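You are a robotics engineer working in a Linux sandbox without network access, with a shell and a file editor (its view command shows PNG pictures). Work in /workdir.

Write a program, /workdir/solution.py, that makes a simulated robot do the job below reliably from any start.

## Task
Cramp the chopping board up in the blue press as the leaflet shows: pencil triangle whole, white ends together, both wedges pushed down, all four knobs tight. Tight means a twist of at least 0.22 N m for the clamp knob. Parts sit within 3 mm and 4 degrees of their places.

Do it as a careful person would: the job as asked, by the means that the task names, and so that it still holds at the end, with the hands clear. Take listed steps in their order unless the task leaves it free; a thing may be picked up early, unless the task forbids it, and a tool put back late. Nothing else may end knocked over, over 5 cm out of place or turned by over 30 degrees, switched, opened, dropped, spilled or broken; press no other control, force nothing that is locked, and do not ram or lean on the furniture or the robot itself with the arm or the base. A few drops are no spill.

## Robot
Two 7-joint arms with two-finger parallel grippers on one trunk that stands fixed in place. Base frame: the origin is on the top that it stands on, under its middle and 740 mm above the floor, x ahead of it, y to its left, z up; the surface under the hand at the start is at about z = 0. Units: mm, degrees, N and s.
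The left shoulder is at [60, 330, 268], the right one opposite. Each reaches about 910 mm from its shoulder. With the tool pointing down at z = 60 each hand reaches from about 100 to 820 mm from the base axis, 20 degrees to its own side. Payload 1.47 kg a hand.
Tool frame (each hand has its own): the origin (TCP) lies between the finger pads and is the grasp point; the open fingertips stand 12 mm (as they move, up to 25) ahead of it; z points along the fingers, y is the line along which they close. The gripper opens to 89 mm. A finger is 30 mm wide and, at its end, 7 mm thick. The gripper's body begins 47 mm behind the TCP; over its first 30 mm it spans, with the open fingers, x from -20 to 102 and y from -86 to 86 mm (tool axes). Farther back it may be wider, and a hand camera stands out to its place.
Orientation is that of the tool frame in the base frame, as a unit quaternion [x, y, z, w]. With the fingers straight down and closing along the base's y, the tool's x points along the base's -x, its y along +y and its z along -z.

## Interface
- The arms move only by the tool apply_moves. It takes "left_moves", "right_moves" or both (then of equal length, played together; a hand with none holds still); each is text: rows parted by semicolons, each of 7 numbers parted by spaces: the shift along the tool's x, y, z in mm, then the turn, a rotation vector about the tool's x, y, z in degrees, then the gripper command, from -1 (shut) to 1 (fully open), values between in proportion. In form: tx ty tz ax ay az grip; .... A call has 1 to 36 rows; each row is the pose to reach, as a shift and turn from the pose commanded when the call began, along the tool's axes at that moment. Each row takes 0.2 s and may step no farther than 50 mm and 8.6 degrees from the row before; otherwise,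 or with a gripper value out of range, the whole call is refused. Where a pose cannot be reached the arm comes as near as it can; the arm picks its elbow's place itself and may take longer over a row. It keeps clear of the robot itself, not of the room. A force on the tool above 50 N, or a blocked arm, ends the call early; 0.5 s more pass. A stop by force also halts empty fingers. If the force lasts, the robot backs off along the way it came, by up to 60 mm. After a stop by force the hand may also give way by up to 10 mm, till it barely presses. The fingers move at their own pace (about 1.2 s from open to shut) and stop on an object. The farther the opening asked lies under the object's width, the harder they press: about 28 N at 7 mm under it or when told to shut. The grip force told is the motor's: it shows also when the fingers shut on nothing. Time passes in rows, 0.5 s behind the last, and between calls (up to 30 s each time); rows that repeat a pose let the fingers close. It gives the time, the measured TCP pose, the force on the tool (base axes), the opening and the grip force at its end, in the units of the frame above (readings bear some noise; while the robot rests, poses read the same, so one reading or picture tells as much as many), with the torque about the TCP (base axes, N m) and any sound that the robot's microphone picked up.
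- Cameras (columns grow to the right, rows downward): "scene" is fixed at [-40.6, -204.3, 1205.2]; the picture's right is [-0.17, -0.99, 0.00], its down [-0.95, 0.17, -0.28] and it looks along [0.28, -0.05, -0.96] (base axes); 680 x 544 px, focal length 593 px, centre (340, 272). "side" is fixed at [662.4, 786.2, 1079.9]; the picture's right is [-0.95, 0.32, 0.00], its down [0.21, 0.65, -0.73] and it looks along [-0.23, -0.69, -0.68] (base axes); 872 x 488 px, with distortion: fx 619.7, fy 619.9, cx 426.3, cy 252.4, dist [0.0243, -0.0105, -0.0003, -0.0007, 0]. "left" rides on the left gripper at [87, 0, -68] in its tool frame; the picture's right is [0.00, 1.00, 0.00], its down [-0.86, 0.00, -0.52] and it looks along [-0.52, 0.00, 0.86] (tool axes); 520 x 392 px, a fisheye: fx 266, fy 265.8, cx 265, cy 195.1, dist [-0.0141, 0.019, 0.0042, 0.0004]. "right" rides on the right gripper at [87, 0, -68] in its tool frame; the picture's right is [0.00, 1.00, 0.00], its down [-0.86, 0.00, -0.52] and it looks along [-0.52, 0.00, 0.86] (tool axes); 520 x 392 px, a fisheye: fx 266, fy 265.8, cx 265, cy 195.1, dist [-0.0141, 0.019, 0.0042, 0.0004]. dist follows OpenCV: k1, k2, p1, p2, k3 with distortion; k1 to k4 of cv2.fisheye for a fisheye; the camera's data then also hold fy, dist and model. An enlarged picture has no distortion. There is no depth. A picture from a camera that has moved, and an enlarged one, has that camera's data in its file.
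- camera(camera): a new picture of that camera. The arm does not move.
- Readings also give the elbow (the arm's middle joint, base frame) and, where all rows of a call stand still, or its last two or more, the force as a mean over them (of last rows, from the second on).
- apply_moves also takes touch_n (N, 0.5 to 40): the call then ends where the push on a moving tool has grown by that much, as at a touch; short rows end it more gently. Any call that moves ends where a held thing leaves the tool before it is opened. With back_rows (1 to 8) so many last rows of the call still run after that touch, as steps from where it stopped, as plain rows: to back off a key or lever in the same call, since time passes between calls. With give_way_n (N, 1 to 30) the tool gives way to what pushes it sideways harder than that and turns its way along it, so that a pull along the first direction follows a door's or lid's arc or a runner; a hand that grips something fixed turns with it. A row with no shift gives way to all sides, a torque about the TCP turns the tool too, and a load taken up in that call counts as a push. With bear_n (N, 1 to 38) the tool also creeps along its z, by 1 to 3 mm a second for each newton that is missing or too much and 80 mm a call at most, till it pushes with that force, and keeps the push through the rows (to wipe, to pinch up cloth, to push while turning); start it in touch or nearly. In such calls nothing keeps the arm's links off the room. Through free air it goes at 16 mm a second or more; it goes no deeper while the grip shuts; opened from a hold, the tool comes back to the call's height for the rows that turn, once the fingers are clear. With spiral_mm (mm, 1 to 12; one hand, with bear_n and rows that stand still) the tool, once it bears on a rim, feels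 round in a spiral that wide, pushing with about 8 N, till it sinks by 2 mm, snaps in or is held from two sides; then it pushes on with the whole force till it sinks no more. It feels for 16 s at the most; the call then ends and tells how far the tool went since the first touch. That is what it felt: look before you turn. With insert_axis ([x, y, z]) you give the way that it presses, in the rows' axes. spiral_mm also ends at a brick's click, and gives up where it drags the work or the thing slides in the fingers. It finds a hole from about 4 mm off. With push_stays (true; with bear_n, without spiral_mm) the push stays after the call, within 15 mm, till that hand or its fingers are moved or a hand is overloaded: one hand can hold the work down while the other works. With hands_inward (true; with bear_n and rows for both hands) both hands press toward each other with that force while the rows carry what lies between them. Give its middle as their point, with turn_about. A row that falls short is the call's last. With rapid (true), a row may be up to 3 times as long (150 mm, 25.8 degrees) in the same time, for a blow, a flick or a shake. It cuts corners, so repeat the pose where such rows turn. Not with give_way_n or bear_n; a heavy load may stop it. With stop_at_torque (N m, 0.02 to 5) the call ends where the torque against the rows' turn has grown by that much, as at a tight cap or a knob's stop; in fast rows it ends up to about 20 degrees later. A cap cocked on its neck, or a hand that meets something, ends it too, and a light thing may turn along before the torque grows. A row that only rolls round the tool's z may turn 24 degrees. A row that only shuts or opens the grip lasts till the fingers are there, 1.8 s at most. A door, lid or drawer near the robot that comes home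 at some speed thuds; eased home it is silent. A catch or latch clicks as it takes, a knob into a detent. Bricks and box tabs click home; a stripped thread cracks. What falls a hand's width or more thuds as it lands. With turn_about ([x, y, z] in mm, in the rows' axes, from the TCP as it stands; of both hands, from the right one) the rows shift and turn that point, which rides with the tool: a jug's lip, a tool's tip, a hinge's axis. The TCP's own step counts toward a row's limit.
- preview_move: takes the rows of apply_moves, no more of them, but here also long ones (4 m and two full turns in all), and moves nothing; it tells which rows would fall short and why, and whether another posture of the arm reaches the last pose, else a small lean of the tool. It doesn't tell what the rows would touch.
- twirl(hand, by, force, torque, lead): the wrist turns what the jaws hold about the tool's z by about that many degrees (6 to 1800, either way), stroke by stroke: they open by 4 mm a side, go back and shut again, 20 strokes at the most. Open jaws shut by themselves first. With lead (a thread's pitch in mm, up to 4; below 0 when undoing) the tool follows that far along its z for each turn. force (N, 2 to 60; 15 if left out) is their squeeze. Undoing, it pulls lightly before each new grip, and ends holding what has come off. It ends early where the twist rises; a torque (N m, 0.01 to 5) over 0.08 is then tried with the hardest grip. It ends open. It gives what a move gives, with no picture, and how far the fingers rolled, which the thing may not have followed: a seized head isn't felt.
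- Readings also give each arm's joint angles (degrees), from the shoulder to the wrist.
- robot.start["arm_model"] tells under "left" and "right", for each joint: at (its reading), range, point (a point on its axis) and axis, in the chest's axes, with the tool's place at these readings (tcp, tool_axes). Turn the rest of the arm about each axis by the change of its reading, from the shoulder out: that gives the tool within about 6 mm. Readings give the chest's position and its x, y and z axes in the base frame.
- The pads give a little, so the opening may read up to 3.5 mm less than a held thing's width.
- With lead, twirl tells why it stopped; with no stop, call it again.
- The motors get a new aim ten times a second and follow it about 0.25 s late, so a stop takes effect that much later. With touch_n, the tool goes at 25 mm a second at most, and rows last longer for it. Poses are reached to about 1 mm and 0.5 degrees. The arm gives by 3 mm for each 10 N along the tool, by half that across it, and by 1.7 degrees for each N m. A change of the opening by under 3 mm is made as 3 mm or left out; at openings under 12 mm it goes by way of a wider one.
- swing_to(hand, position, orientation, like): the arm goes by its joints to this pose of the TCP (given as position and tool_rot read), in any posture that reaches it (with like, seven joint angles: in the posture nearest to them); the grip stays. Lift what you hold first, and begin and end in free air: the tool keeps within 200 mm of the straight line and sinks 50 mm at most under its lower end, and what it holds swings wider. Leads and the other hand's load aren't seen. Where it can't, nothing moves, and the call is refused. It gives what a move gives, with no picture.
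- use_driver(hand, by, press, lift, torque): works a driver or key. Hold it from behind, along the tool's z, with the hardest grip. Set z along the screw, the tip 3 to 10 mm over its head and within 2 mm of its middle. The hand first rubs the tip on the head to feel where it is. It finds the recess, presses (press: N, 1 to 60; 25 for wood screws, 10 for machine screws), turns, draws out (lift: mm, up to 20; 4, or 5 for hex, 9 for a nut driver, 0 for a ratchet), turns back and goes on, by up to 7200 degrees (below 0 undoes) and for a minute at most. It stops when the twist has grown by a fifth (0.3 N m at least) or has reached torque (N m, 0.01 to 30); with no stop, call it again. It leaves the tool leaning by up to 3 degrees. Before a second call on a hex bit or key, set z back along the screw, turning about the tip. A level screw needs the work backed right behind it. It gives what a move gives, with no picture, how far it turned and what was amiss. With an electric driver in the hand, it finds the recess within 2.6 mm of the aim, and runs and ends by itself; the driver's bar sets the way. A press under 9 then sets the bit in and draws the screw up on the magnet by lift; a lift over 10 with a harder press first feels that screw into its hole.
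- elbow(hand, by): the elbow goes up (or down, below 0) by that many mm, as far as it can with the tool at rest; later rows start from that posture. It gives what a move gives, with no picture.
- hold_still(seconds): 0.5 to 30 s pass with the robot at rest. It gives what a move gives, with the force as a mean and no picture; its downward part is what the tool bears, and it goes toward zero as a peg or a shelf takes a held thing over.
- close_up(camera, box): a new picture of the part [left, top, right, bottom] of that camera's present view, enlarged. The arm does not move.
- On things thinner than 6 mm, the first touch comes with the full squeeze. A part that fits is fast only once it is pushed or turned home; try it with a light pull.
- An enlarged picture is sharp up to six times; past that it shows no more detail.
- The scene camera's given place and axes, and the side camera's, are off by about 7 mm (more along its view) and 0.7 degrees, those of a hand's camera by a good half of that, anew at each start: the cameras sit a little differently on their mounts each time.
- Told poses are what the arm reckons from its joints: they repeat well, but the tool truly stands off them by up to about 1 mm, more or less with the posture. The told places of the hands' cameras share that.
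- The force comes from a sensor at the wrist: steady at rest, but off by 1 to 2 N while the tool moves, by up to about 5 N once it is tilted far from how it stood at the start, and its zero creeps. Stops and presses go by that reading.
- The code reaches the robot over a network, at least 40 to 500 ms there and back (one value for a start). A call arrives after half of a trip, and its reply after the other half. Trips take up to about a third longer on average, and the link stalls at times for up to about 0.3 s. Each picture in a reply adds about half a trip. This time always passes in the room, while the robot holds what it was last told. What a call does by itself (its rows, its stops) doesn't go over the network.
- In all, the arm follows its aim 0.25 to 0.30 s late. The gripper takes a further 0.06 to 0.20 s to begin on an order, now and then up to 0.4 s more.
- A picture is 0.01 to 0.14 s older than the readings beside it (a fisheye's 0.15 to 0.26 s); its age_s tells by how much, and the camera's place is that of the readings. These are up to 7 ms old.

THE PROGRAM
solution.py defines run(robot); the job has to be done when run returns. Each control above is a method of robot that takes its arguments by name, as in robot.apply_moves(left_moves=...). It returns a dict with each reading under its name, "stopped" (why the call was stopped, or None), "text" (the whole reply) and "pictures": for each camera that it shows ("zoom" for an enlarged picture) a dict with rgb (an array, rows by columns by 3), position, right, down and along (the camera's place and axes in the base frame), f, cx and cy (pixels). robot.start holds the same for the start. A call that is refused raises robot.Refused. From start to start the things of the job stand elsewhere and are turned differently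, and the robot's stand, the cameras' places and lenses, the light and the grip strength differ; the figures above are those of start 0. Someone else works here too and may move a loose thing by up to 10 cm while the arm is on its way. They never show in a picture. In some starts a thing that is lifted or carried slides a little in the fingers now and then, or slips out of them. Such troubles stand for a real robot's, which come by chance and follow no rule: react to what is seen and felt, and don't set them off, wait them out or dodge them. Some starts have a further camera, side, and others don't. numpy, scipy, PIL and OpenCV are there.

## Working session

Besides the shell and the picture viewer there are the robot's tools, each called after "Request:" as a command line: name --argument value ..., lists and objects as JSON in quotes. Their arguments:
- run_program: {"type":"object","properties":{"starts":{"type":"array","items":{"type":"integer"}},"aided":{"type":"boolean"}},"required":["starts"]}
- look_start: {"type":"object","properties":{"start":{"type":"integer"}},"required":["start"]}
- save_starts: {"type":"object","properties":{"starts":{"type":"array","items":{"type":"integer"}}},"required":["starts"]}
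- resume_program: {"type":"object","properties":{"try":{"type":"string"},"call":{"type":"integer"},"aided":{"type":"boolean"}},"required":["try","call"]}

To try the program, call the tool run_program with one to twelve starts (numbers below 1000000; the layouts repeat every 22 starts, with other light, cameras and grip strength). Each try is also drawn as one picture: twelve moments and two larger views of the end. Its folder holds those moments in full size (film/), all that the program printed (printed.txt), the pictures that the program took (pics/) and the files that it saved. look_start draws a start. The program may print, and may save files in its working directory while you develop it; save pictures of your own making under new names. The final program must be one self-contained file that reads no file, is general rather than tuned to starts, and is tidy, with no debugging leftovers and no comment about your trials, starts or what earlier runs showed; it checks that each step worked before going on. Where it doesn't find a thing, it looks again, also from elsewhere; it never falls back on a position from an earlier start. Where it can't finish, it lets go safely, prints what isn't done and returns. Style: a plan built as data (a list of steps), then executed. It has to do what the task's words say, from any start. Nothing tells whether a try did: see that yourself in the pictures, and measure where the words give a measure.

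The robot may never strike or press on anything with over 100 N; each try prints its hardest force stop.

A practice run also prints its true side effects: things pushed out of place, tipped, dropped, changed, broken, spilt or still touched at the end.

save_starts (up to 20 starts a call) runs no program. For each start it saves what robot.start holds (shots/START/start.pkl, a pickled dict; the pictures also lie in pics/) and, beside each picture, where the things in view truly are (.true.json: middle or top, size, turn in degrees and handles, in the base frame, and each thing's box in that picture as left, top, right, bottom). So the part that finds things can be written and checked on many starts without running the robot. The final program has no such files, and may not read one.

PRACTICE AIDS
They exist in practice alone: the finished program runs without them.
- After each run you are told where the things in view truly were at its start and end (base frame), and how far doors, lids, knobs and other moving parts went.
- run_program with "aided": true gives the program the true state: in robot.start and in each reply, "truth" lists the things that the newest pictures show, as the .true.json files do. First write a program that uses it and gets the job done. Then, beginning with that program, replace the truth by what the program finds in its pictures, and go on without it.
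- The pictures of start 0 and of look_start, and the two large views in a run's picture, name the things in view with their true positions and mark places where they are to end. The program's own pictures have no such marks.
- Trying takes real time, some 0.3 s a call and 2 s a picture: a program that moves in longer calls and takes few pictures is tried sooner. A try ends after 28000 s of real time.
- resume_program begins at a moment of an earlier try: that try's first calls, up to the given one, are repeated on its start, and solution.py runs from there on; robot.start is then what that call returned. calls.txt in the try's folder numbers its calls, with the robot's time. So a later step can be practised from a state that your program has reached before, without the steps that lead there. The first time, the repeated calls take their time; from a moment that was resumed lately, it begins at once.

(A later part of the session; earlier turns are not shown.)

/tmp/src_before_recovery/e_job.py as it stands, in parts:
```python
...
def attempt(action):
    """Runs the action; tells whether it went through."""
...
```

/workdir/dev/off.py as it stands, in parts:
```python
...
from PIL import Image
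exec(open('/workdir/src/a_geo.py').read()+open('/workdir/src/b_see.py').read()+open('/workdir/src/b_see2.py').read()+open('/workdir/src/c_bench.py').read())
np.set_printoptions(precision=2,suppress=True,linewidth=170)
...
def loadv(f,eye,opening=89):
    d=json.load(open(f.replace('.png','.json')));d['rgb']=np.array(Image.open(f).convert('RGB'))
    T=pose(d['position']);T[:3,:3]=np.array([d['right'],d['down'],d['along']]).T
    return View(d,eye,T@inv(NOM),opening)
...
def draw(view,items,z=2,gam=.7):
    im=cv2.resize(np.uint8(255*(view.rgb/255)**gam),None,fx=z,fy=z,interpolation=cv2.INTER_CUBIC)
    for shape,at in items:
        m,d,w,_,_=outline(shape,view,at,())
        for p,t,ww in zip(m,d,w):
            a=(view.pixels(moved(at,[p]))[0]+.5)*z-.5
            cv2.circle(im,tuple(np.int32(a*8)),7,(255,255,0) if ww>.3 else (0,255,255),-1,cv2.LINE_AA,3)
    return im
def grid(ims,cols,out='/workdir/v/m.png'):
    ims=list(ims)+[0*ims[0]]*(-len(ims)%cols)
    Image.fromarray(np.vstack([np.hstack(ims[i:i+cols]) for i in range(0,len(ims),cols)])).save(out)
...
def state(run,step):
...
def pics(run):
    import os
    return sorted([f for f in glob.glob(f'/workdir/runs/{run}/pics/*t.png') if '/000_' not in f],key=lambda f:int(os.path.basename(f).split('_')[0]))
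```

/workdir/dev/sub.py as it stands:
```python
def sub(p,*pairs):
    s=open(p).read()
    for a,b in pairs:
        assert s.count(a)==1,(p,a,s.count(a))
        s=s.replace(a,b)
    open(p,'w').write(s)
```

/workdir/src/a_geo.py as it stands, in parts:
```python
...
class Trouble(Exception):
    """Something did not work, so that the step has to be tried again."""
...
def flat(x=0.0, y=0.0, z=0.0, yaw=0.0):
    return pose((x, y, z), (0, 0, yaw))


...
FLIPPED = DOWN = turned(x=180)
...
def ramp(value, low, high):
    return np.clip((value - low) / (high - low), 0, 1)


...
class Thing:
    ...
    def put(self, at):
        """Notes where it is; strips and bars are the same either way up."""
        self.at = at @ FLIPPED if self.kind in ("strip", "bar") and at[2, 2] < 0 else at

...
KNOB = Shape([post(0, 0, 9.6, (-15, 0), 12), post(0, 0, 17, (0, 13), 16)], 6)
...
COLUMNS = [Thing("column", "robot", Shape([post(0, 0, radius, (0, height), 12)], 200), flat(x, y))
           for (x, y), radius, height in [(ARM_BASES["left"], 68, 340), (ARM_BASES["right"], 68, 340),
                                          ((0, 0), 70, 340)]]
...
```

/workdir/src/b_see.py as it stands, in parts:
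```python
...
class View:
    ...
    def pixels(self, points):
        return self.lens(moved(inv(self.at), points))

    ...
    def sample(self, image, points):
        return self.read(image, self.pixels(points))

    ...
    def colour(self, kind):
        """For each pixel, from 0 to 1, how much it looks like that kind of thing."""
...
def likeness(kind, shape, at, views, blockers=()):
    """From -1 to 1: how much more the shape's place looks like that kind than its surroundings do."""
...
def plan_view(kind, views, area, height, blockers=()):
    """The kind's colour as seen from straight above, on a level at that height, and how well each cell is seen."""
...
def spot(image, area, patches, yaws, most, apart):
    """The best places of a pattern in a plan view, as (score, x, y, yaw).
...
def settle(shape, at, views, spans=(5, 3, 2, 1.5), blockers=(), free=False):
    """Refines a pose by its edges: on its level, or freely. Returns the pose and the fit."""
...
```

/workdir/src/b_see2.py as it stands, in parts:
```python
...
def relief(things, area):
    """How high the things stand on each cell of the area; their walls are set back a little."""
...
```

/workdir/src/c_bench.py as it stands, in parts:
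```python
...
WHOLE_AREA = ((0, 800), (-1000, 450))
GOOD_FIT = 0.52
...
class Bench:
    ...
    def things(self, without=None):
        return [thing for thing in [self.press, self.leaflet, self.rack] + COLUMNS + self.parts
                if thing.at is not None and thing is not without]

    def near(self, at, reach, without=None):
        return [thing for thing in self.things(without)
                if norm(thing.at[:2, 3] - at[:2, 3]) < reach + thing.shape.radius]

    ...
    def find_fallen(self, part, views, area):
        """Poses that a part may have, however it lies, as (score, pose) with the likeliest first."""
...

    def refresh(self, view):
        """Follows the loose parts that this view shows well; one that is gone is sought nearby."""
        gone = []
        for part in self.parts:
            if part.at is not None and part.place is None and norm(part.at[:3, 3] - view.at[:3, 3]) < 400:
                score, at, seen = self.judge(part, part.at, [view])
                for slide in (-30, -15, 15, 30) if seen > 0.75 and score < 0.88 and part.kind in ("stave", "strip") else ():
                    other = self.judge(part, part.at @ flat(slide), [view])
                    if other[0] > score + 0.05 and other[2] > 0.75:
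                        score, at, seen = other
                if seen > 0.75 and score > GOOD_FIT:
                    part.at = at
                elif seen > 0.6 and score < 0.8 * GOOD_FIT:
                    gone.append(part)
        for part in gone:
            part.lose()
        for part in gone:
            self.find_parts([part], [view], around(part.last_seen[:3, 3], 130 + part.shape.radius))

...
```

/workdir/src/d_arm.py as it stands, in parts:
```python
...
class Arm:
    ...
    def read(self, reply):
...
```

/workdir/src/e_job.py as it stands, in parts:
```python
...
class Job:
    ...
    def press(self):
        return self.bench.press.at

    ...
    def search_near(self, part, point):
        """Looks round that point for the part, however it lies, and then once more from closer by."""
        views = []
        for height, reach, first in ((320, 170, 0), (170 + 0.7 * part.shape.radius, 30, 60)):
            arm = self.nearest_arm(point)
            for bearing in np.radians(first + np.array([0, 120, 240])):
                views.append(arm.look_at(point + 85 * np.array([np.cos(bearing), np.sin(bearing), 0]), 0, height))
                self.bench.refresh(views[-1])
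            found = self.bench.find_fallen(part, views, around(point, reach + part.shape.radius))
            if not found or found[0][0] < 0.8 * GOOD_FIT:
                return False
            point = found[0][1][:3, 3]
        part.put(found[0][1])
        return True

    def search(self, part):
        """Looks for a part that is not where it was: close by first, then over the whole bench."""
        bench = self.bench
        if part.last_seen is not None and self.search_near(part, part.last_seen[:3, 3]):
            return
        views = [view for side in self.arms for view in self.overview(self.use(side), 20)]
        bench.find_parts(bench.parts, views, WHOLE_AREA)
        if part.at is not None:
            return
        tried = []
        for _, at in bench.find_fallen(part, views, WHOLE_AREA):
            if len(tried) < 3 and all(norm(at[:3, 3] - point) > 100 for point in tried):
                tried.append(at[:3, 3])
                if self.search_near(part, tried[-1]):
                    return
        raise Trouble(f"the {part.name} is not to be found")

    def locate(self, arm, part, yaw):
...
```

View /workdir/v/m.png

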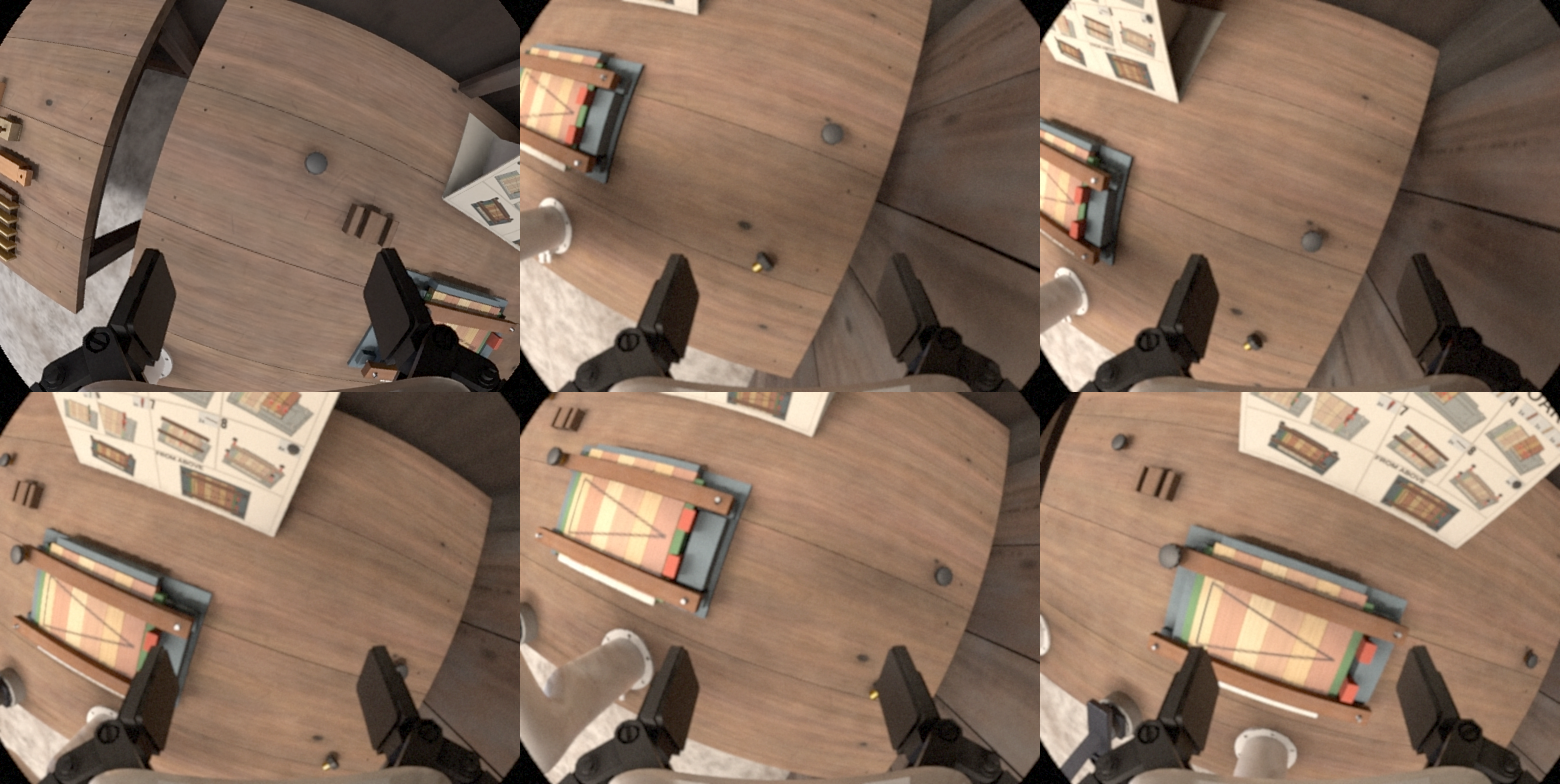

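View /workdir/v/n.png

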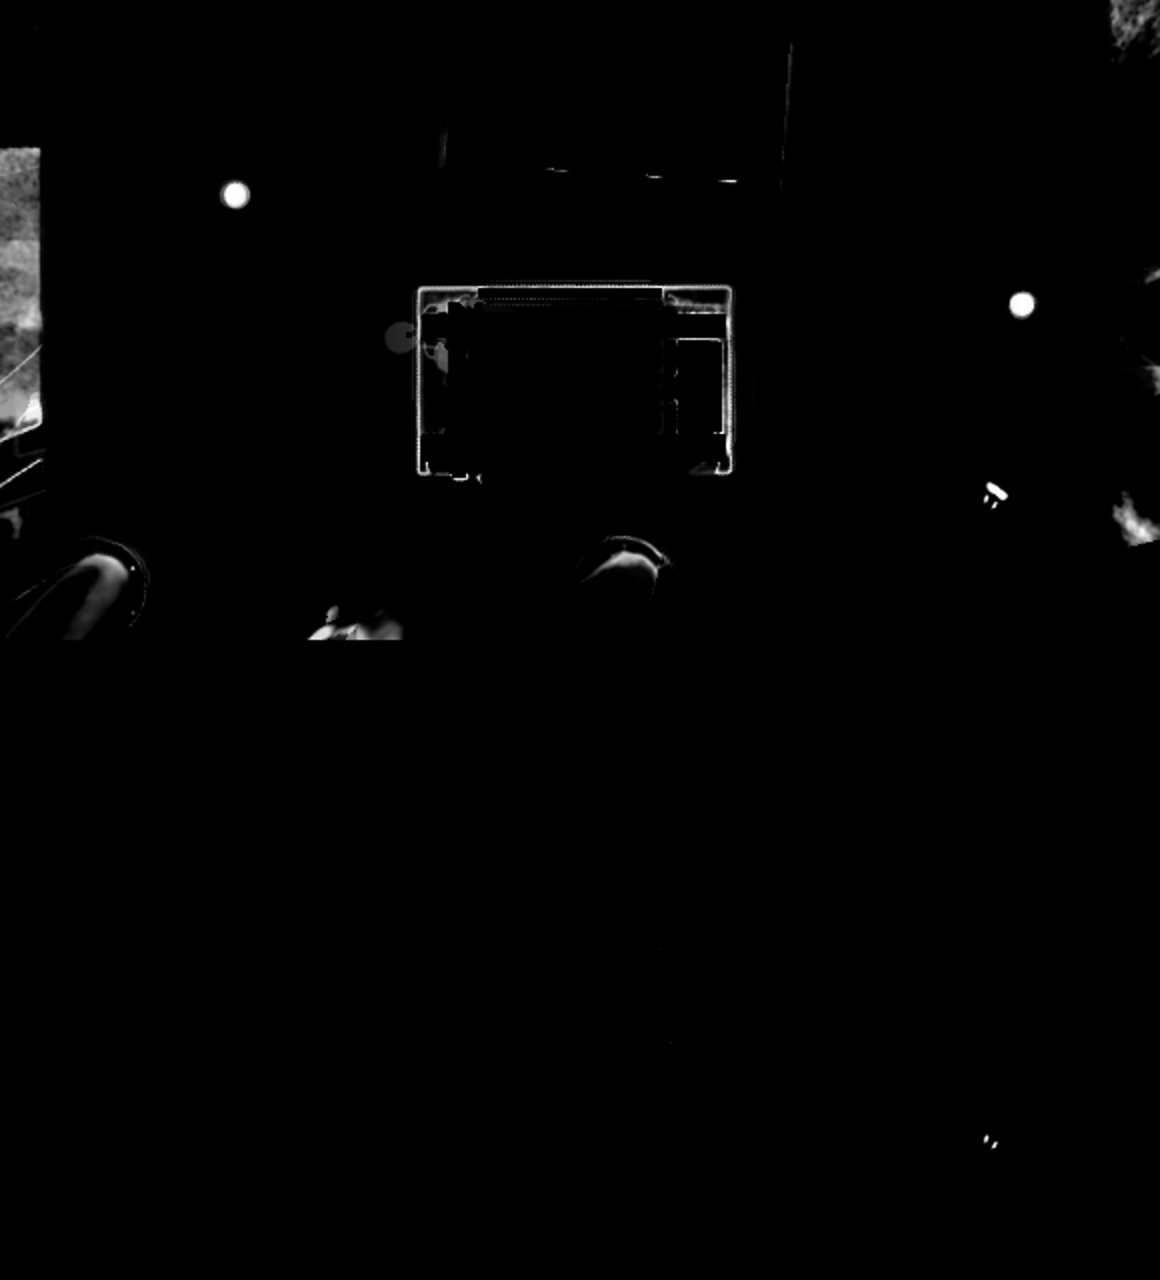

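```bash
cd /workdir && python3 - <<'E'
exec(open('dev/sub.py').read())
sub('src/c_bench.py',('''    def refresh(self, view):''','''    def stray_patches(self, kind, views):
        """Points on the bench where a small patch shows that kind's colour and nothing is known to lie."""
        image = plan_view(kind, views, WHOLE_AREA, 15, [self.press, self.leaflet] + COLUMNS)
        wide = cv2.morphologyEx(cv2.blur(image, (3, 3)), cv2.MORPH_OPEN, np.ones((23, 23), np.uint8))
        image -= cv2.dilate(np.maximum(3 * wide, relief(self.things(), WHOLE_AREA)), np.ones((9, 9), np.uint8))
        patches = spot(image.clip(0), WHOLE_AREA, [((-15, 15), (-15, 15), 1)], [0], 5, (120, 120))
        return [np.array([x, y, 15]) for score, x, y, _ in patches if score > 0.08]

    def refresh(self, view):'''))
E
cat > dev/t15.py <<'E'
exec(open('/workdir/dev/off.py').read())
import os
b,E=state('032_start3',18);P=pics('032_start3')
V=[loadv(P[k-1],E['left' if 'left' in P[k-1] else 'right']) for k in range(163,172)]
for p in b.parts:
    if p.kind=='knob' and p.place is None and p.at is not None: print(p.at[:3,3])
print(b.stray_patches('knob',V))
for d in sorted(glob.glob('/workdir/runs/031_start*')):
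    run=os.path.basename(d);b,E=state(run,1);P=pics(run)
    V=[loadv(P[k],E['left' if 'left' in P[k] else 'right']) for k in range(9)]
    out=[]
    for p in b.parts:
        at=p.at
        if at is None: continue
        p.at=None
        c=b.stray_patches(p.kind,V); p.at=at
        r=[k for k,x in enumerate(c) if norm(x[:2]-at[:2,3])<p.shape.radius+10]
        out.append(f"{p.kind[:3]}{r[0] if r else '-'}/{len(c)}")
    print(run,*out,flush=True)
E
time python3 dev/t15.py
```

```text
[555.1  153.84  15.  ]
[ 584.01 -628.24   15.  ]
[ 418.16 -827.48   15.  ]
[array([ 135., -975.,   15.]), array([ 180., -795.,   15.]), array([ 762.5, -962.5,   15. ]), array([377.5, -50. ,  15. ]), array([ 327.5, -987.5,   15. ])]
031_start22 sta0/5 sta0/5 sta0/5 sta0/5 sta0/5 sta0/5 str0/2 str0/2 wed0/2 wed0/2 bar0/5 bar0/5 kno0/5 kno0/5 kno0/5 kno0/5
031_start25 sta0/5 sta0/5 sta0/5 sta0/5 sta0/5 sta0/5 str0/2 str0/2 wed0/2 wed0/2 bar0/5 bar0/5 kno0/5 kno0/5 kno0/5 kno0/5
031_start27 sta0/5 sta0/5 sta0/5 sta0/5 sta0/5 sta0/5 str0/1 str0/2 wed0/1 wed0/2 bar0/5 bar0/5 kno0/5 kno0/5 kno0/5 kno1/5
031_start29 sta0/5 sta0/5 sta0/5 sta0/5 sta0/5 sta0/5 str0/2 str0/2 wed0/2 wed0/2 bar0/5 bar0/4 kno0/5 kno0/5 kno0/5 kno0/5
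031_start30 sta0/5 sta0/5 sta0/5 sta0/5 sta0/5 sta0/5 str0/2 str0/1 wed0/1 wed0/2 bar0/5 bar0/5 kno0/5 kno0/5 kno0/5 kno0/5
031_start33 sta0/5 sta0/5 sta0/5 sta0/5 sta0/5 sta0/5 str0/3 str0/2 wed0/2 wed0/2 bar0/5 bar0/5 kno0/5 kno0/5 kno0/5 kno1/5
031_start34 sta0/5 sta0/5 sta0/5 sta0/5 sta0/5 sta0/5 str0/2 str0/2 wed0/2 wed0/2 bar0/5 bar0/5 kno0/4 kno0/4 kno0/4 kno0/4
031_start36 sta0/5 sta0/5 sta0/5 sta0/5 sta0/5 sta0/5 str0/2 str0/2 wed0/2 wed0/1 bar0/5 bar0/5 kno0/5 kno0/5 kno0/5 kno0/5
031_start37 sta0/5 sta0/5 sta0/5 sta0/5 sta0/5 sta0/5 str0/2 str0/2 wed0/2 wed0/2 bar0/5 bar0/5 kno0/5 kno0/5 kno0/5 kno0/5
Still running in the background as job /tmp/bash_jobs.1000/2add0d3337a6 (pid 11037).
```

```bash
cd /workdir && python3 - <<'E'
exec(open('dev/sub.py').read())
sub('src/e_job.py',('''            if not found or found[0][0] < 0.8 * GOOD_FIT:
                return False
            point = found[0][1][:3, 3]
        part.put(found[0][1])
        return True
''','''            if not found or found[0][0] < 0.8 * GOOD_FIT:
                raise Trouble(f"the {part.name} is not near x {point[0]:.0f}, y {point[1]:.0f}")
            point = found[0][1][:3, 3]
        part.put(found[0][1])
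'''),('''        if part.last_seen is not None and self.search_near(part, part.last_seen[:3, 3]):
''','''        if part.last_seen is not None and attempt(self.search_near, part, part.last_seen[:3, 3]):
'''),('''        if part.at is not None:
            return
        tried = []
        for _, at in bench.find_fallen(part, views, WHOLE_AREA):
            if len(tried) < 3 and all(norm(at[:3, 3] - point) > 100 for point in tried):
                tried.append(at[:3, 3])
                if self.search_near(part, tried[-1]):
                    return
        raise Trouble(f"the {part.name} is not to be found")
''','''        if part.at is None and not any(attempt(self.search_near, part, point)
                                       for point in bench.stray_patches(part.kind, views) + [self.press[:3, 3]]):
            raise Trouble(f"the {part.name} is not to be found")
'''))
E
for r in 0 1 2 3 6 9 14 17; do echo "== $r"; sed -n '/===== 16/,$p' runs/032_start$r/printed.txt | grep -E '!!|TRUTH|>> (set_down|drag|pick_up)|search_near.*->|=====' | grep -vE 'run the knob|tighten|evenly|hands' | sed -E 's/^#[0-9]+ (t[0-9]+ )?//; s/ press \(.*//; s/G\[([-0-9.]+) \([^)]* (t[0-9.]+)\) o[0-9]+\]/G\1 \2/; s/\), \(\[.*//; s/\.[0-9]//g; s/start a knob.*//; s/>> //; s/knobNone//; s/right //; s/knob//' | uniq | cut -c1-70 | tr '\n' ';' | tr -s ' ' | cut -c1-2300; echo; done
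```

```text
== 0
===== 16 ;pick_up((530,-566,15 y-0 t0) G6 t0);!!SPILL (507,-295,204 y72 t0);!!TROUBLE the was spilt;===== 16 ; TRUTH [([429, -48, 15], 154, 180; search_near( [ 507 -295 204]) -> False ; TRUTH [([429, -48, 15], 154, 180; search_near( [428 -48. 13. ]) -> True ;pick_up((429,-48,13 y-29 t0) G4 t0);set_down((275,25,13 y0 t0)); TRUTH [([277, 26, 15], 64, 180; search_near( [275. 25. 13.]) -> True ; TRUTH [([277, 26, 15], 64, 180; search_near( [277 24 15]) -> True ; TRUTH [([277, 26, 15], 64, 180; search_near( [277 24 16]) -> True ; TRUTH [([277, 26, 15], 64, 180; search_near( [277 24 15]) -> True ; TRUTH [([277, 26, 15], 64, 180; search_near( [277 24 16]) -> True ; TRUTH [([277, 26, 15], 64, 180; search_near( [277 24 16]) -> True ;!!TROUBLE the can't be taken hold of;===== 16 ; TRUTH [([277, 26, 15], 64, 180; search_near( [277 24 16]) -> True ; TRUTH [([277, 26, 15], 64, 180; search_near( [277 24 15]) -> True ; TRUTH [([277, 26, 15], 64, 180; search_near( [277 24 16]) -> True ; TRUTH [([277, 26, 15], 64, 180; search_near( [277 24 16]) -> True ; TRUTH [([277, 26, 15], 64, 180; search_near( [277 24 16. ]) -> True ; TRUTH [([277, 26, 15], 64, 180; search_near( [277 24 16]) -> True ;pick_up(left (277,25,16 y62 t1) G1 t55);set_down(left (325,75,17 y-135 t90));pick_up((326,75,17 y-135 t90) G0 t35);set_down((325,100,15 y-45 t0));pick_up((324,98,15 y-45 t0) G6 t0);===== 18 ;pick_up((425,-748,15 y5 t0) G6 t0);!!SPILL (407,-571,112 y40 t0);!!TROUBLE the was spilt;===== 18 ; TRUTH [([373, -518, 18], 29, 90; search_near( [ 407 -571 112]) -> True ;pick_up((373,-518,18 y-151 t89) G2 t35);set_down((375,-550,15 y-135 t0));pick_up((375,-550,15 y-135 t0) G6 t0);===== 20 ;pick_up((424,125,15 y-29 t0) G6 t0);===== 22 ;pick_up((555,-679,15 y83 t0) G6 t0);!!SPILL (189,-443,121 y89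 t0);!!TROUBLE the was spilt;===== 22 ; TRUTH [([340, -442, 88], -130, 0; search_near( [ 189 -443 121]) -> False ; TRUTH [([340, -98, 88], -92, 0; search_near( [266 416 22]) -> False ; TRUTH [([340, -98, 88], -92, 0; search_near( [391 410 15]) -> False ; TRUTH [([340, -442, 88], -130, 0; search_near( [ 188 -442 93]) -> False ;!!TROUBLE the is not to be found;===== 22 ; TRUTH [([340, -442, 88], -130, 0; search_near( [ 189 -443 121]) -> False ; TRUTH [([340, -98, 88], -92, 0; search_near( [389 411 15]) -> False ; T

== 1
===== 16 ;pick_up((485,-550,15 y4 t0) G6 t0);!!SPILL (502,-484,106 y1 t0);!!TROUBLE the was spilt;===== 16 ; TRUTH [([543, -454, 15], 53, 180; search_near( [ 502 -484 106]) -> True ;pick_up((542,-454,15 y-149 t1) G1 t55);set_down((525,-525,17 y90 t90));pick_up((524,-526,17 y89 t90) G2 t35);set_down((525,-525,15 y90 t0));pick_up((525,-525,15 y90 t0) G6 t0);===== 18 ;pick_up((615,-583,15 y0 t0) G6 t0);!!SPILL (450,-474,117 y89 t0);!!TROUBLE the was spilt;===== 18 ; TRUTH [([470, -486, 15], 82, 0; search_near( [ 450 -474 117]) -> True ;pick_up((469,-485,15 y31 t0) G6 t0);===== 20 ;pick_up((523,-778,15 y51 t0) G6 t0);===== 22 ;pick_up((665,-21,15 y29 t0) G4 t15);set_down((625,25,15 y135 t0));pick_up((623,25,15 y135 t0) G6 t0);

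== 2
===== 16 ;pick_up((533,-461,15 y0 t0) G6 t0);!!SPILL (512,-285,111 y60 t0);!!TROUBLE the was spilt;===== 16 ; TRUTH [([495, -205, 18], -133, 90; search_near( [ 512 -285 111]) -> True ;pick_up((496,-206,19 y-28 t89) G4 t0);set_down((375,0,17 y-90 t90));pick_up((376,-1,17 y-89 t90) G2 t35);set_down((350,50,15 y0 t0));pick_up((350,50,15 y-0 t0) G6 t0);===== 18 ;pick_up((330,-846,15 y2 t0) G6 t0);!!SPILL (413,-632,112 y36 t0);!!TROUBLE the was spilt;===== 18 ; TRUTH [([412, -716, 15], 28, 180; search_near( [ 413 -632 112]) -> True ;pick_up((412,-715,15 y-141 t0) G1 t55);set_down((375,-750,17 y0 t90));pick_up((376,-752,17 y-1 t90) G2 t35);set_down((375,-750,15 y45 t0));pick_up((376,-750,15 y45 t0) G6 t0);===== 20 ;pick_up((576,-657,15 y1 t0) G6 t0);===== 22 ;pick_up((559,179,15 y93 t0) G4 t0);set_down((550,150,15 y0 t0));pick_up((551,150,15 y-0 t0) G6 t0);!!SPILL (564,-147,145 y68 t0);!!TROUBLE the was spilt;===== 22 ; TRUTH [([498, -80, 15], 143, 180; search_near( [ 564 -147 145. ]) -> True ;pick_up((498,-80,15 y32 t0) G4 t0);set_down((375,25,13 y45 t0));pick_up((377,25,13 y45 t0) G0 t55);set_down((375,75,17 y-45 t90));!!TROUBLE the arm fell short of its aim;set_down((375,75,17 y-45 t90));!!TROUBLE the arm fell short of its aim;set_down((375,75,17 y-45 t90));!!TROUBLE the arm fell short of its aim;set_down((375,75,17 y-45 t90));!!TROUBLE the arm fell short of its aim;set_down((375,75,17 y-45 t90));!!TROUBLE the arm fell short of its aim;set_down((375,75,17 y-45 t90));!!TROUBLE the arm fell short of its aim;set_down((375,75,17 y-45 t90));!!TROUBLE the arm fell short of its aim;

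== 3
===== 16 ;pick_up((463,-563,15 y0 t0) G6 t0);!!TROUBLE the slipped out of the fingers;===== 16 ; TRUTH [([482, -497, 15], 89, 180; search_near( [ 476 -530 106]) -> True ;pick_up((482,-496,16 y102 t0) G1 t55);set_down((475,-550,17 y90 t90));pick_up((476,-548,17 y91 t90) G0 t35);set_down((475,-550,15 y90 t0));pick_up((475,-549,15 y90 t0) G6 t0);===== 18 ;pick_up((583,-627,15 y6 t0) G6 t0);!!SPILL (402,-467,116 y83 t0);!!TROUBLE the was spilt;===== 18 ; TRUTH [([418, -829, 15], -118, 0; search_near( [ 402 -467 116]) -> False ; TRUTH [([555, 153, 15], -13, 0; search_near( [283 408 15]) -> False ; TRUTH [([555, 153, 15], -13, 0; search_near( [402 409 15]) -> False ;!!TROUBLE the is not to be found;===== 18 ; TRUTH [([418, -829, 15], -118, 0; search_near( [ 402 -467 116]) -> False ; TRUTH [([555, 153, 15], -13, 0; search_near( [403 409 15]) -> False ;!!TROUBLE the is not to be found;===== 18 ; TRUTH [([418, -829, 15], -118, 0; search_near( [ 402 -467 116]) -> False ; TRUTH [([555, 153, 15], -13, 0; search_near( [407 412 15]) -> False ;!!TROUBLE the is not to be found;===== 18 ; TRUTH [([418, -829, 15], -118, 0; search_near( [ 402 -467 116]) -> False ; TRUTH [([555, 153, 15], -13, 0; search_near( [407 413 15]) -> False ;!!TROUBLE the is not to be found;===== 18 ; TRUTH [([418, -829, 15], -118, 0; search_near( [ 402 -467 116]) -> False ; TRUTH [([555, 153, 15], -13, 0; search_near( [282 408 15]) -> False ; TRUTH [([555, 153, 15], -13, 0; search_near( [400 404. 15]) -> False ;!!TROUBLE the is not to be found;===== 18 ; TRUTH [([418, -829, 15], -118, 0; search_near( [ 402 -467 116]) -> False ; TRUTH [([555, 153, 15], -13, 0; search_near( [281 408 15]) -> False ; TRUTH [([555, 153, 15], -13, 0; search_near( [404 416 6]) -> False ;!!TROUBLE the is not to be found;===== 18 ; TRUTH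 [([418, -829, 15], -118, 0; search_near( [ 402 -467 116]) -> False ; TRUTH [([555, 153, 15], -13, 0; search_near( [411 406 15. ]) -> False ;!!TROUBLE the is not to be found;

== 6
===== 16 ;pick_up((395,-677,15 y2 t0) G6 t0);!!SPILL (480,-521,109 y17 t0);!!TROUBLE the was spilt;===== 16 ; TRUTH [([471, -633, 15], -113, 180; search_near( [ 480 -521 109]) -> True ;pick_up((470,-634,15 y-30 t1) G1 t55);set_down((450,-675,17 y45 t90));pick_up((450,-675,17 y45 t90) G2 t35);set_down((450,-675,15 y45 t0));pick_up((450,-676,15 y45 t0) G6 t0);===== 18 ;pick_up((574,-559,15 y-1 t0) G6 t0);!!SPILL (529,-527,108 y9 t0);!!TROUBLE the was spilt;===== 18 ; TRUTH [([675, -436, 15], 156, 60; search_near( [ 529 -527 108]) -> True ;drag((674,-436,16 y-16 t58) [-14 -48. 0. ]);!!TROUBLE the is out of reach;===== 18 ;drag((674,-436,16 y-15 t58) [-13 -48 0. ]);!!TROUBLE the is out of reach;===== 18 ;drag((674,-436,16 y-15 t58) [-12 -48 0. ]);!!TROUBLE the is out of reach;===== 18 ;drag((674,-436,16 y-16 t58) [-14 -47 0. ]);!!TROUBLE the is out of reach;===== 18 ;drag((674,-436,16 y-16 t58) [-14. -48. 0.]);!!TROUBLE the is out of reach;===== 18 ;drag((675,-436,16 y-17 t58) [-14 -47 0. ]);!!TROUBLE the is out of reach;===== 18 ;drag((674,-436,16 y-16 t58) [-13 -48 0. ]);!!TROUBLE the is out of reach;

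== 9
===== 16 ;pick_up((528,-579,15 y1 t0) G6 t0);!!SPILL (547,-431,108 y26 t0);!!TROUBLE the was spilt;===== 16 ; TRUTH [([547, -471, 15], 79, 0; search_near( [ 547 -431 108]) -> True ;pick_up((545,-471,15 y-41 t0) G6 t0);===== 18 ;pick_up((584,-479,15 y0 t0) G6 t0);!!SPILL (417,-450,118 y110 t0);!!TROUBLE the was spilt;===== 18 ; TRUTH [([390, -98, 88], 146, 0; search_near( [ 417 -450 118]) -> False ; TRUTH [([729, -586, 18], 28, 90; search_near( [ 727 -586 17. ]) -> True ;pick_up((728,-586,17 y118 t90) G4 t0);set_down((550,-550,17 y45 t90));pick_up((549,-551,17 y37 t90) G2 t35);!!TROUBLE the fingers did not close on the as they should;===== 18 ; TRUTH [([547, -548, 17], 135, 90; search_near( [ 549 -551 17. ]) -> True ;pick_up((546,-548,17 y-138 t90) G2 t35);set_down((550,-550,15 y90 t0));pick_up((550,-551,15 y90 t0) G6 t0);===== 20 ;pick_up((541,-753,15 y-3 t0) G6 t0);===== 22 ;pick_up((549,131,15 y-0 t0) G6 t0);!!SPILL (458,-339,205 y87 t0);!!TROUBLE the was spilt;===== 22 ; TRUTH [([466, -275, 15], 31, 180; search_near( [ 458 -339 205]) -> True ;pick_up((464,-276,15 y102 t0) G4 t0);set_down((525,-500,13 y0 t0));pick_up((525,-500,13 y-0 t0) G0 t55);set_down((525,-550,17 y90 t90));pick_up((528,-552,17 y91 t90) G2 t35);set_down((525,-550,15 y90 t0));pick_up((526,-550,15 y90 t0) G6 t0);

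== 14
===== 16 ;pick_up((483,-270,15 y3 t0) G6 t0);===== 18 ;pick_up((236,-750,15 y116 t0) G6 t0);===== 20 ;pick_up((520,182,15 y-0 t0) G6 t0);===== 22 ; TRUTH [([454, -385, 15], 94, 0; search_near( [ 454 -386 15. ]) -> True ;pick_up((454,-385,15 y-154 t4) G5 t4);!!TROUBLE the fingers did not close on the as they should;===== 22 ; TRUTH [([455, -386, 15], 94, 0; search_near( [ 454 -385 15]) -> True ;pick_up((454,-386,15 y-145 t0) G6 t0);!!SPILL (280,-398,143 y103 t0);!!TROUBLE the was spilt;===== 22 ; TRUTH [([284, -397, 63], -162, 0; search_near( [ 280 -398 143]) -> True ;pick_up((284,-398,63 y84 t0) G-1 t0);

== 17
===== 16 ;pick_up((532,-476,15 y175 t0) G6 t0);!!SPILL (513,-286,110 y69 t0);!!TROUBLE the was spilt;===== 16 ; TRUTH [([520, -314, 15], -64, 0; search_near( [ 513. -286. 110]) -> True ;pick_up((520,-313,15 y34 t5) G5 t5);!!TROUBLE the fingers did not close on the as they should;===== 16 ; TRUTH [([520, -314, 15], -64, 0; search_near( [ 520 -313 15]) -> True ;pick_up((520,-313,15 y-125 t0) G6 t0);===== 18 ;pick_up((492,-663,15 y8 t0) G6 t0);===== 20 ;pick_up((565,-661,15 y-1 t0) G6 t0);!!SPILL (524,-416,107 y30 t0);!!TROUBLE the was spilt;===== 20 ; TRUTH [([546, -563, 15], -128, 180; search_near( [ 524 -416 107]) -> True ;pick_up((546,-563,15 y-126 t1) G1 t55);set_down((500,-575,17 y45 t90));pick_up((502,-576,17 y50 t90) G2 t35);!!TROUBLE the fingers did not close on the as they should;===== 20 ; TRUTH [([499, -573, 17], 134, 90; search_near( [ 502 -576 17. ]) -> True ;pick_up((499,-572,17 y47 t90) G2 t35);set_down((500,-575,15 y90 t0));pick_up((500,-574,15 y90 t0) G6 t0);===== 22 ;pick_up((498,132,15 y-2 t0) G6 t0);
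```

```bash
cd /workdir && grep -h -B1 'did not close' runs/03[12]_start*/printed.txt runs/026_start*/printed.txt | grep -o 'w[0-9.]*$\|the fingers.*' | tr '\n' ' '; echo; grep -h -A4 '>> pick_up(.* knob' runs/031_start*/printed.txt | grep 'grip(.* 0)' | grep -o 'w[0-9.]*' | sort | uniq -c | tr '\n' ' '; n=$(grep -n '!!SPILL knob' runs/032_start0/printed.txt | head -1 | cut -d: -f1); sed -n "$n,+150p" runs/032_start0/printed.txt | grep -E 'locate|look\(|find_fallen' | cut -c1-170 | sed -n 22,50p
```

```text
w0.0 the fingers did not close on the strip as they should w0.0 the fingers did not close on the knob as they should w0.0 the fingers did not close on the stave 2 as they should w0.0 the fingers did not close on the stave 6 as they should w35.5 the fingers did not close on the knob as they should w35.5 the fingers did not close on the knob as they should w35.5 the fingers did not close on the knob as they should w0.0 the fingers did not close on the stave 5 as they should w35.9 the fingers did not close on the knob as they should the fingers did not close on the stave 3 as they should 
      1 w0.0       4 w34.3       1 w34.5       9 w34.6      10 w34.8       5 w34.9       3 w35.0 #679   find_fallen(knobNone [] [[377.90,480.70],[-100.46,2.35]]) -> [[0.48,(429.2,-49.0,13.0 y-29.3 t0.0)],[0.48,(429.2,-49.0,13.0 y-142.9 t0.0)],[0.48,(429.2,-49.0,13.0 
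#681   look(right) ->  pic117
#681   locate(right knob(429.2,-49.0,13.0 y-29.3 t0.0) -29.27) -> True knob(429.2,-48.7,13.0 y-29.3 t0.0)
#696   look(left) ->  pic118
#696   locate(left knob(275.0,25.0,13.0 y0.0 t0.0) 0.00) -> False knobNone
#703   look(right) ->  pic119
#705   look(right) ->  pic120
#708   look(right) ->  pic121
#708   find_fallen(knobNone [] [[83.60,466.40],[-166.40,216.40]]) -> [[0.55,(277.7,24.1,16.1 y-151.3 t2.9)],[0.54,(277.7,24.1,13.0 y-146.9 t0.0)],[0.54,(277.7,24.1,13.0 y
#711   look(right) ->  pic122
#714   look(right) ->  pic123
#718   look(right) ->  pic124
#718   find_fallen(knobNone [] [[226.34,329.14],[-27.28,75.52]]) -> [[0.59,(277.7,24.5,15.8 y140.8 t1.9)],[0.59,(277.6,24.4,15.7 y-146.8 t1.6)],[0.58,(277.6,24.4,15.8 y11
#721   look(right) ->  pic125
#721   locate(right knob(277.7,24.5,15.8 y140.8 t1.9) 140.80) -> False knobNone
#724   look(right) ->  pic126
#726   look(right) ->  pic127
#729   look(right) ->  pic128
#729   find_fallen(knobNone [] [[86.26,469.06],[-166.93,215.87]]) -> [[0.55,(277.6,24.3,16.6 y177.8 t2.2)],[0.54,(277.9,24.4,13.0 y59.2 t0.0)],[0.54,(277.9,24.3,13.0 y-91
#732   look(right) ->  pic129
#735   look(right) ->  pic130
#739   look(right) ->  pic131
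#739   find_fallen(knobNone [] [[226.22,329.02],[-27.12,75.68]]) -> [[0.57,(277.3,24.5,16.2 y34.5 t1.2)],[0.57,(277.4,24.5,16.1 y-55.1 t1.6)],[0.56,(277.4,24.4,16.1 y-127
#742   look(right) ->  pic132
```

```bash
cd /workdir && cat > dev/t16.py <<'E'
exec(open('/workdir/dev/off.py').read())
b,E=state('032_start0',16);P=pics('032_start0')
k=[p for p in b.parts if p.kind=='knob'];k=min(k,key=lambda p:norm(p.at[:2,3]-(530,-566)));k.at=None
ims=[]
for n in (118,125,132,122,123,124):
    v=loadv(P[n-1],E['left' if 'left' in P[n-1] else 'right'])
    for z in (13,15):
        at=flat(277,25.5,z)@FLIPPED
        bl=b.near(at,150,k); at2,fit=settle(KNOB,at,[v],(5,3,2,1.5),bl)
        print(n,z,at2[:3,3],round(fit.support,2),round(fit.seen,2),likeness('knob',KNOB,at2,[v],bl))
    x,y=v.pixels(at2[:3,3]).astype(int)
    im=draw(v,[(KNOB,at2)],4);raw=draw(v,[],4)
    ims+= [i[max(4*y-160,0):,max(4*x-160,0):][:320,:320] for i in (raw,im)]
    ims.append(cv2.resize(np.uint8(255*v.colour('knob'))[...,None].repeat(3,2),None,fx=4,fy=4)[max(4*y-160,0):,max(4*x-160,0):][:320,:320])
grid(ims[:12],6)
E
python3 dev/t16.py
```

```text
118 13 [277.73  25.24  13.  ] 0.85 1.0 0.1936957196606815
118 15 [277.69  25.32  15.  ] 0.95 1.0 0.19275062017279065
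125 13 [276.49  24.01  13.  ] 0.86 1.0 0.14323607887910803
125 15 [276.52  24.11  15.  ] 0.92 1.0 0.14426928659783783
132 13 [277.12  24.43  13.  ] 0.78 1.0 0.1375646266196618
132 15 [276.92  24.43  15.  ] 0.87 1.0 0.1366380283813975
122 13 [276.41  23.84  13.  ] 0.44 1.0 0.8382660341207766
122 15 [276.95  24.45  15.  ] 0.54 1.0 0.8586622335254487
123 13 [278.26  24.48  13.  ] 0.71 1.0 0.9495626493536143
123 15 [277.34  24.55  15.  ] 0.78 1.0 0.9473864213436165
124 13 [277.15  25.58  13.  ] 0.56 1.0 0.27532702790227637
124 15 [277.48  24.74  15.  ] 0.64 1.0 0.2677626741763015
```

View /workdir/v/m.png

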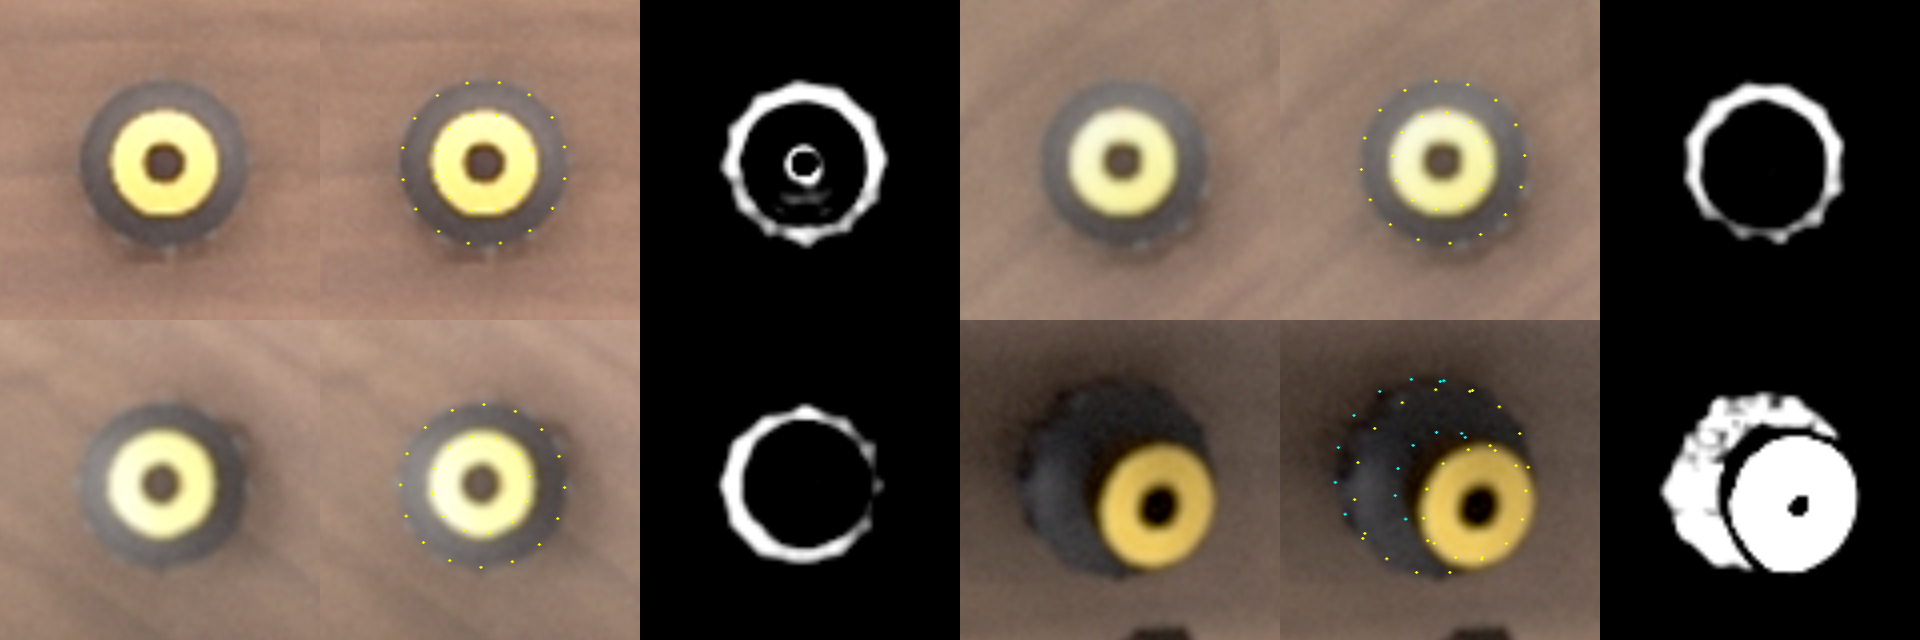

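```bash
cd /workdir && grep -n '"brass"' src/*.py; cat > dev/t17.py <<'E'
exec(open('/workdir/dev/off.py').read())
import os
b,E=state('032_start0',16);P=pics('032_start0')
for n in (118,125,132,124):
    v=loadv(P[n-1],E['left' if 'left' in P[n-1] else 'right']);v.colour('knob')
    for r,z in ((7,30),(13.5,17)):
        pts=np.array([(277+r*np.cos(a),25+r*np.sin(a),z) for a in np.arange(6)])
        print(n,r,v.sample(v.rgb,pts).mean(0),v.sample(v.tint,pts).mean(0)-v.eye.tint,v.sample(v.light,pts).mean()-np.median(v.light[v.free>0]))
for d in sorted(glob.glob('/workdir/runs/03[12]_start*')):
    run=os.path.basename(d);b,E=state(run,1);P=pics(run);o=[]
    for f in P[12:60:4]:
        rgb=np.array(Image.open(f).convert('RGB')).astype(float)
        o.append(int((ramp(rgb[...,:2].min(2),240,250)*ramp(rgb[...,1]-rgb[...,2],15,35)).sum()))
    print(run,o)
E
python3 dev/t17.py
```

```text
src/b_see.py:111:                "brass": brass,
118 7 [254.82 252.08 138.78] [-0.32  0.38] 0.66164064
118 13.5 [81.78 69.58 67.11] [-0.17 -0.15] -0.37046957
125 7 [248.64 244.26 167.01] [-0.24  0.19] 0.7562351
125 13.5 [74.19 69.06 65.82] [-0.18 -0.13] -0.32564592
132 7 [254.62 254.09 179.02] [-0.25  0.16] 0.6209054
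132 13.5 [80.52 74.31 71.57] [-0.17 -0.13] -0.46687508
124 7 [254.04 252.89 248.72] [-0.25 -0.17] 0.78730965
124 13.5 [115.34 108.66  99.79] [-0.18 -0.1 ] -0.18276739
031_start22 [0, 0, 0, 0, 35, 137, 2, 0, 53, 0, 0, 0]
031_start25 [0, 3, 18, 0, 0, 26, 0, 101, 105, 5, 26, 0]
031_start27 [0, 0, 0, 5, 1, 0, 3951, 0, 369, 0, 0, 0]
031_start29 [0, 0, 0, 0, 0, 0, 19, 217, 0, 0, 0, 0]
031_start30 [122, 0, 1593, 10, 10799, 6862, 94, 13, 2616, 298, 0, 913]
031_start33 [0, 21, 23, 11, 20, 17, 40, 0, 60, 0, 8, 136]
031_start34 [5616, 0, 6, 3, 1034, 0, 257, 66, 2605, 173, 311, 2883]
031_start36 [0, 0, 18, 0, 0, 0, 0, 0, 19, 0, 0, 0]
031_start37 [0, 0, 0, 0, 0, 0, 0, 46, 0, 0, 28, 0]
031_start38 [0, 0, 0, 0, 0, 0, 0, 110, 7, 11, 295, 0]
032_start0 [0, 0, 0, 225, 0, 0, 0, 6205, 1, 2, 1, 4883]
032_start1 [0, 0, 0, 0, 0, 0, 0, 0, 0, 0, 0, 2]
032_start14 [0, 0, 0, 0, 0, 0, 0, 0, 0, 0, 0, 0]
032_start17 [0, 39, 0, 0, 0, 0, 0, 0, 0, 69, 1391, 5]
032_start2 [24, 77, 214, 0, 0, 53, 775, 117, 153, 349, 379, 217]
032_start3 [3122, 47, 4274, 0, 105, 44, 0, 147, 0, 19, 464, 5631]
032_start6 [0, 0, 0, 0, 0, 0, 0, 0, 0, 0, 0, 4]
032_start9 [0, 0, 2, 0, 0, 0, 8, 0, 0, 0, 0, 0]
```

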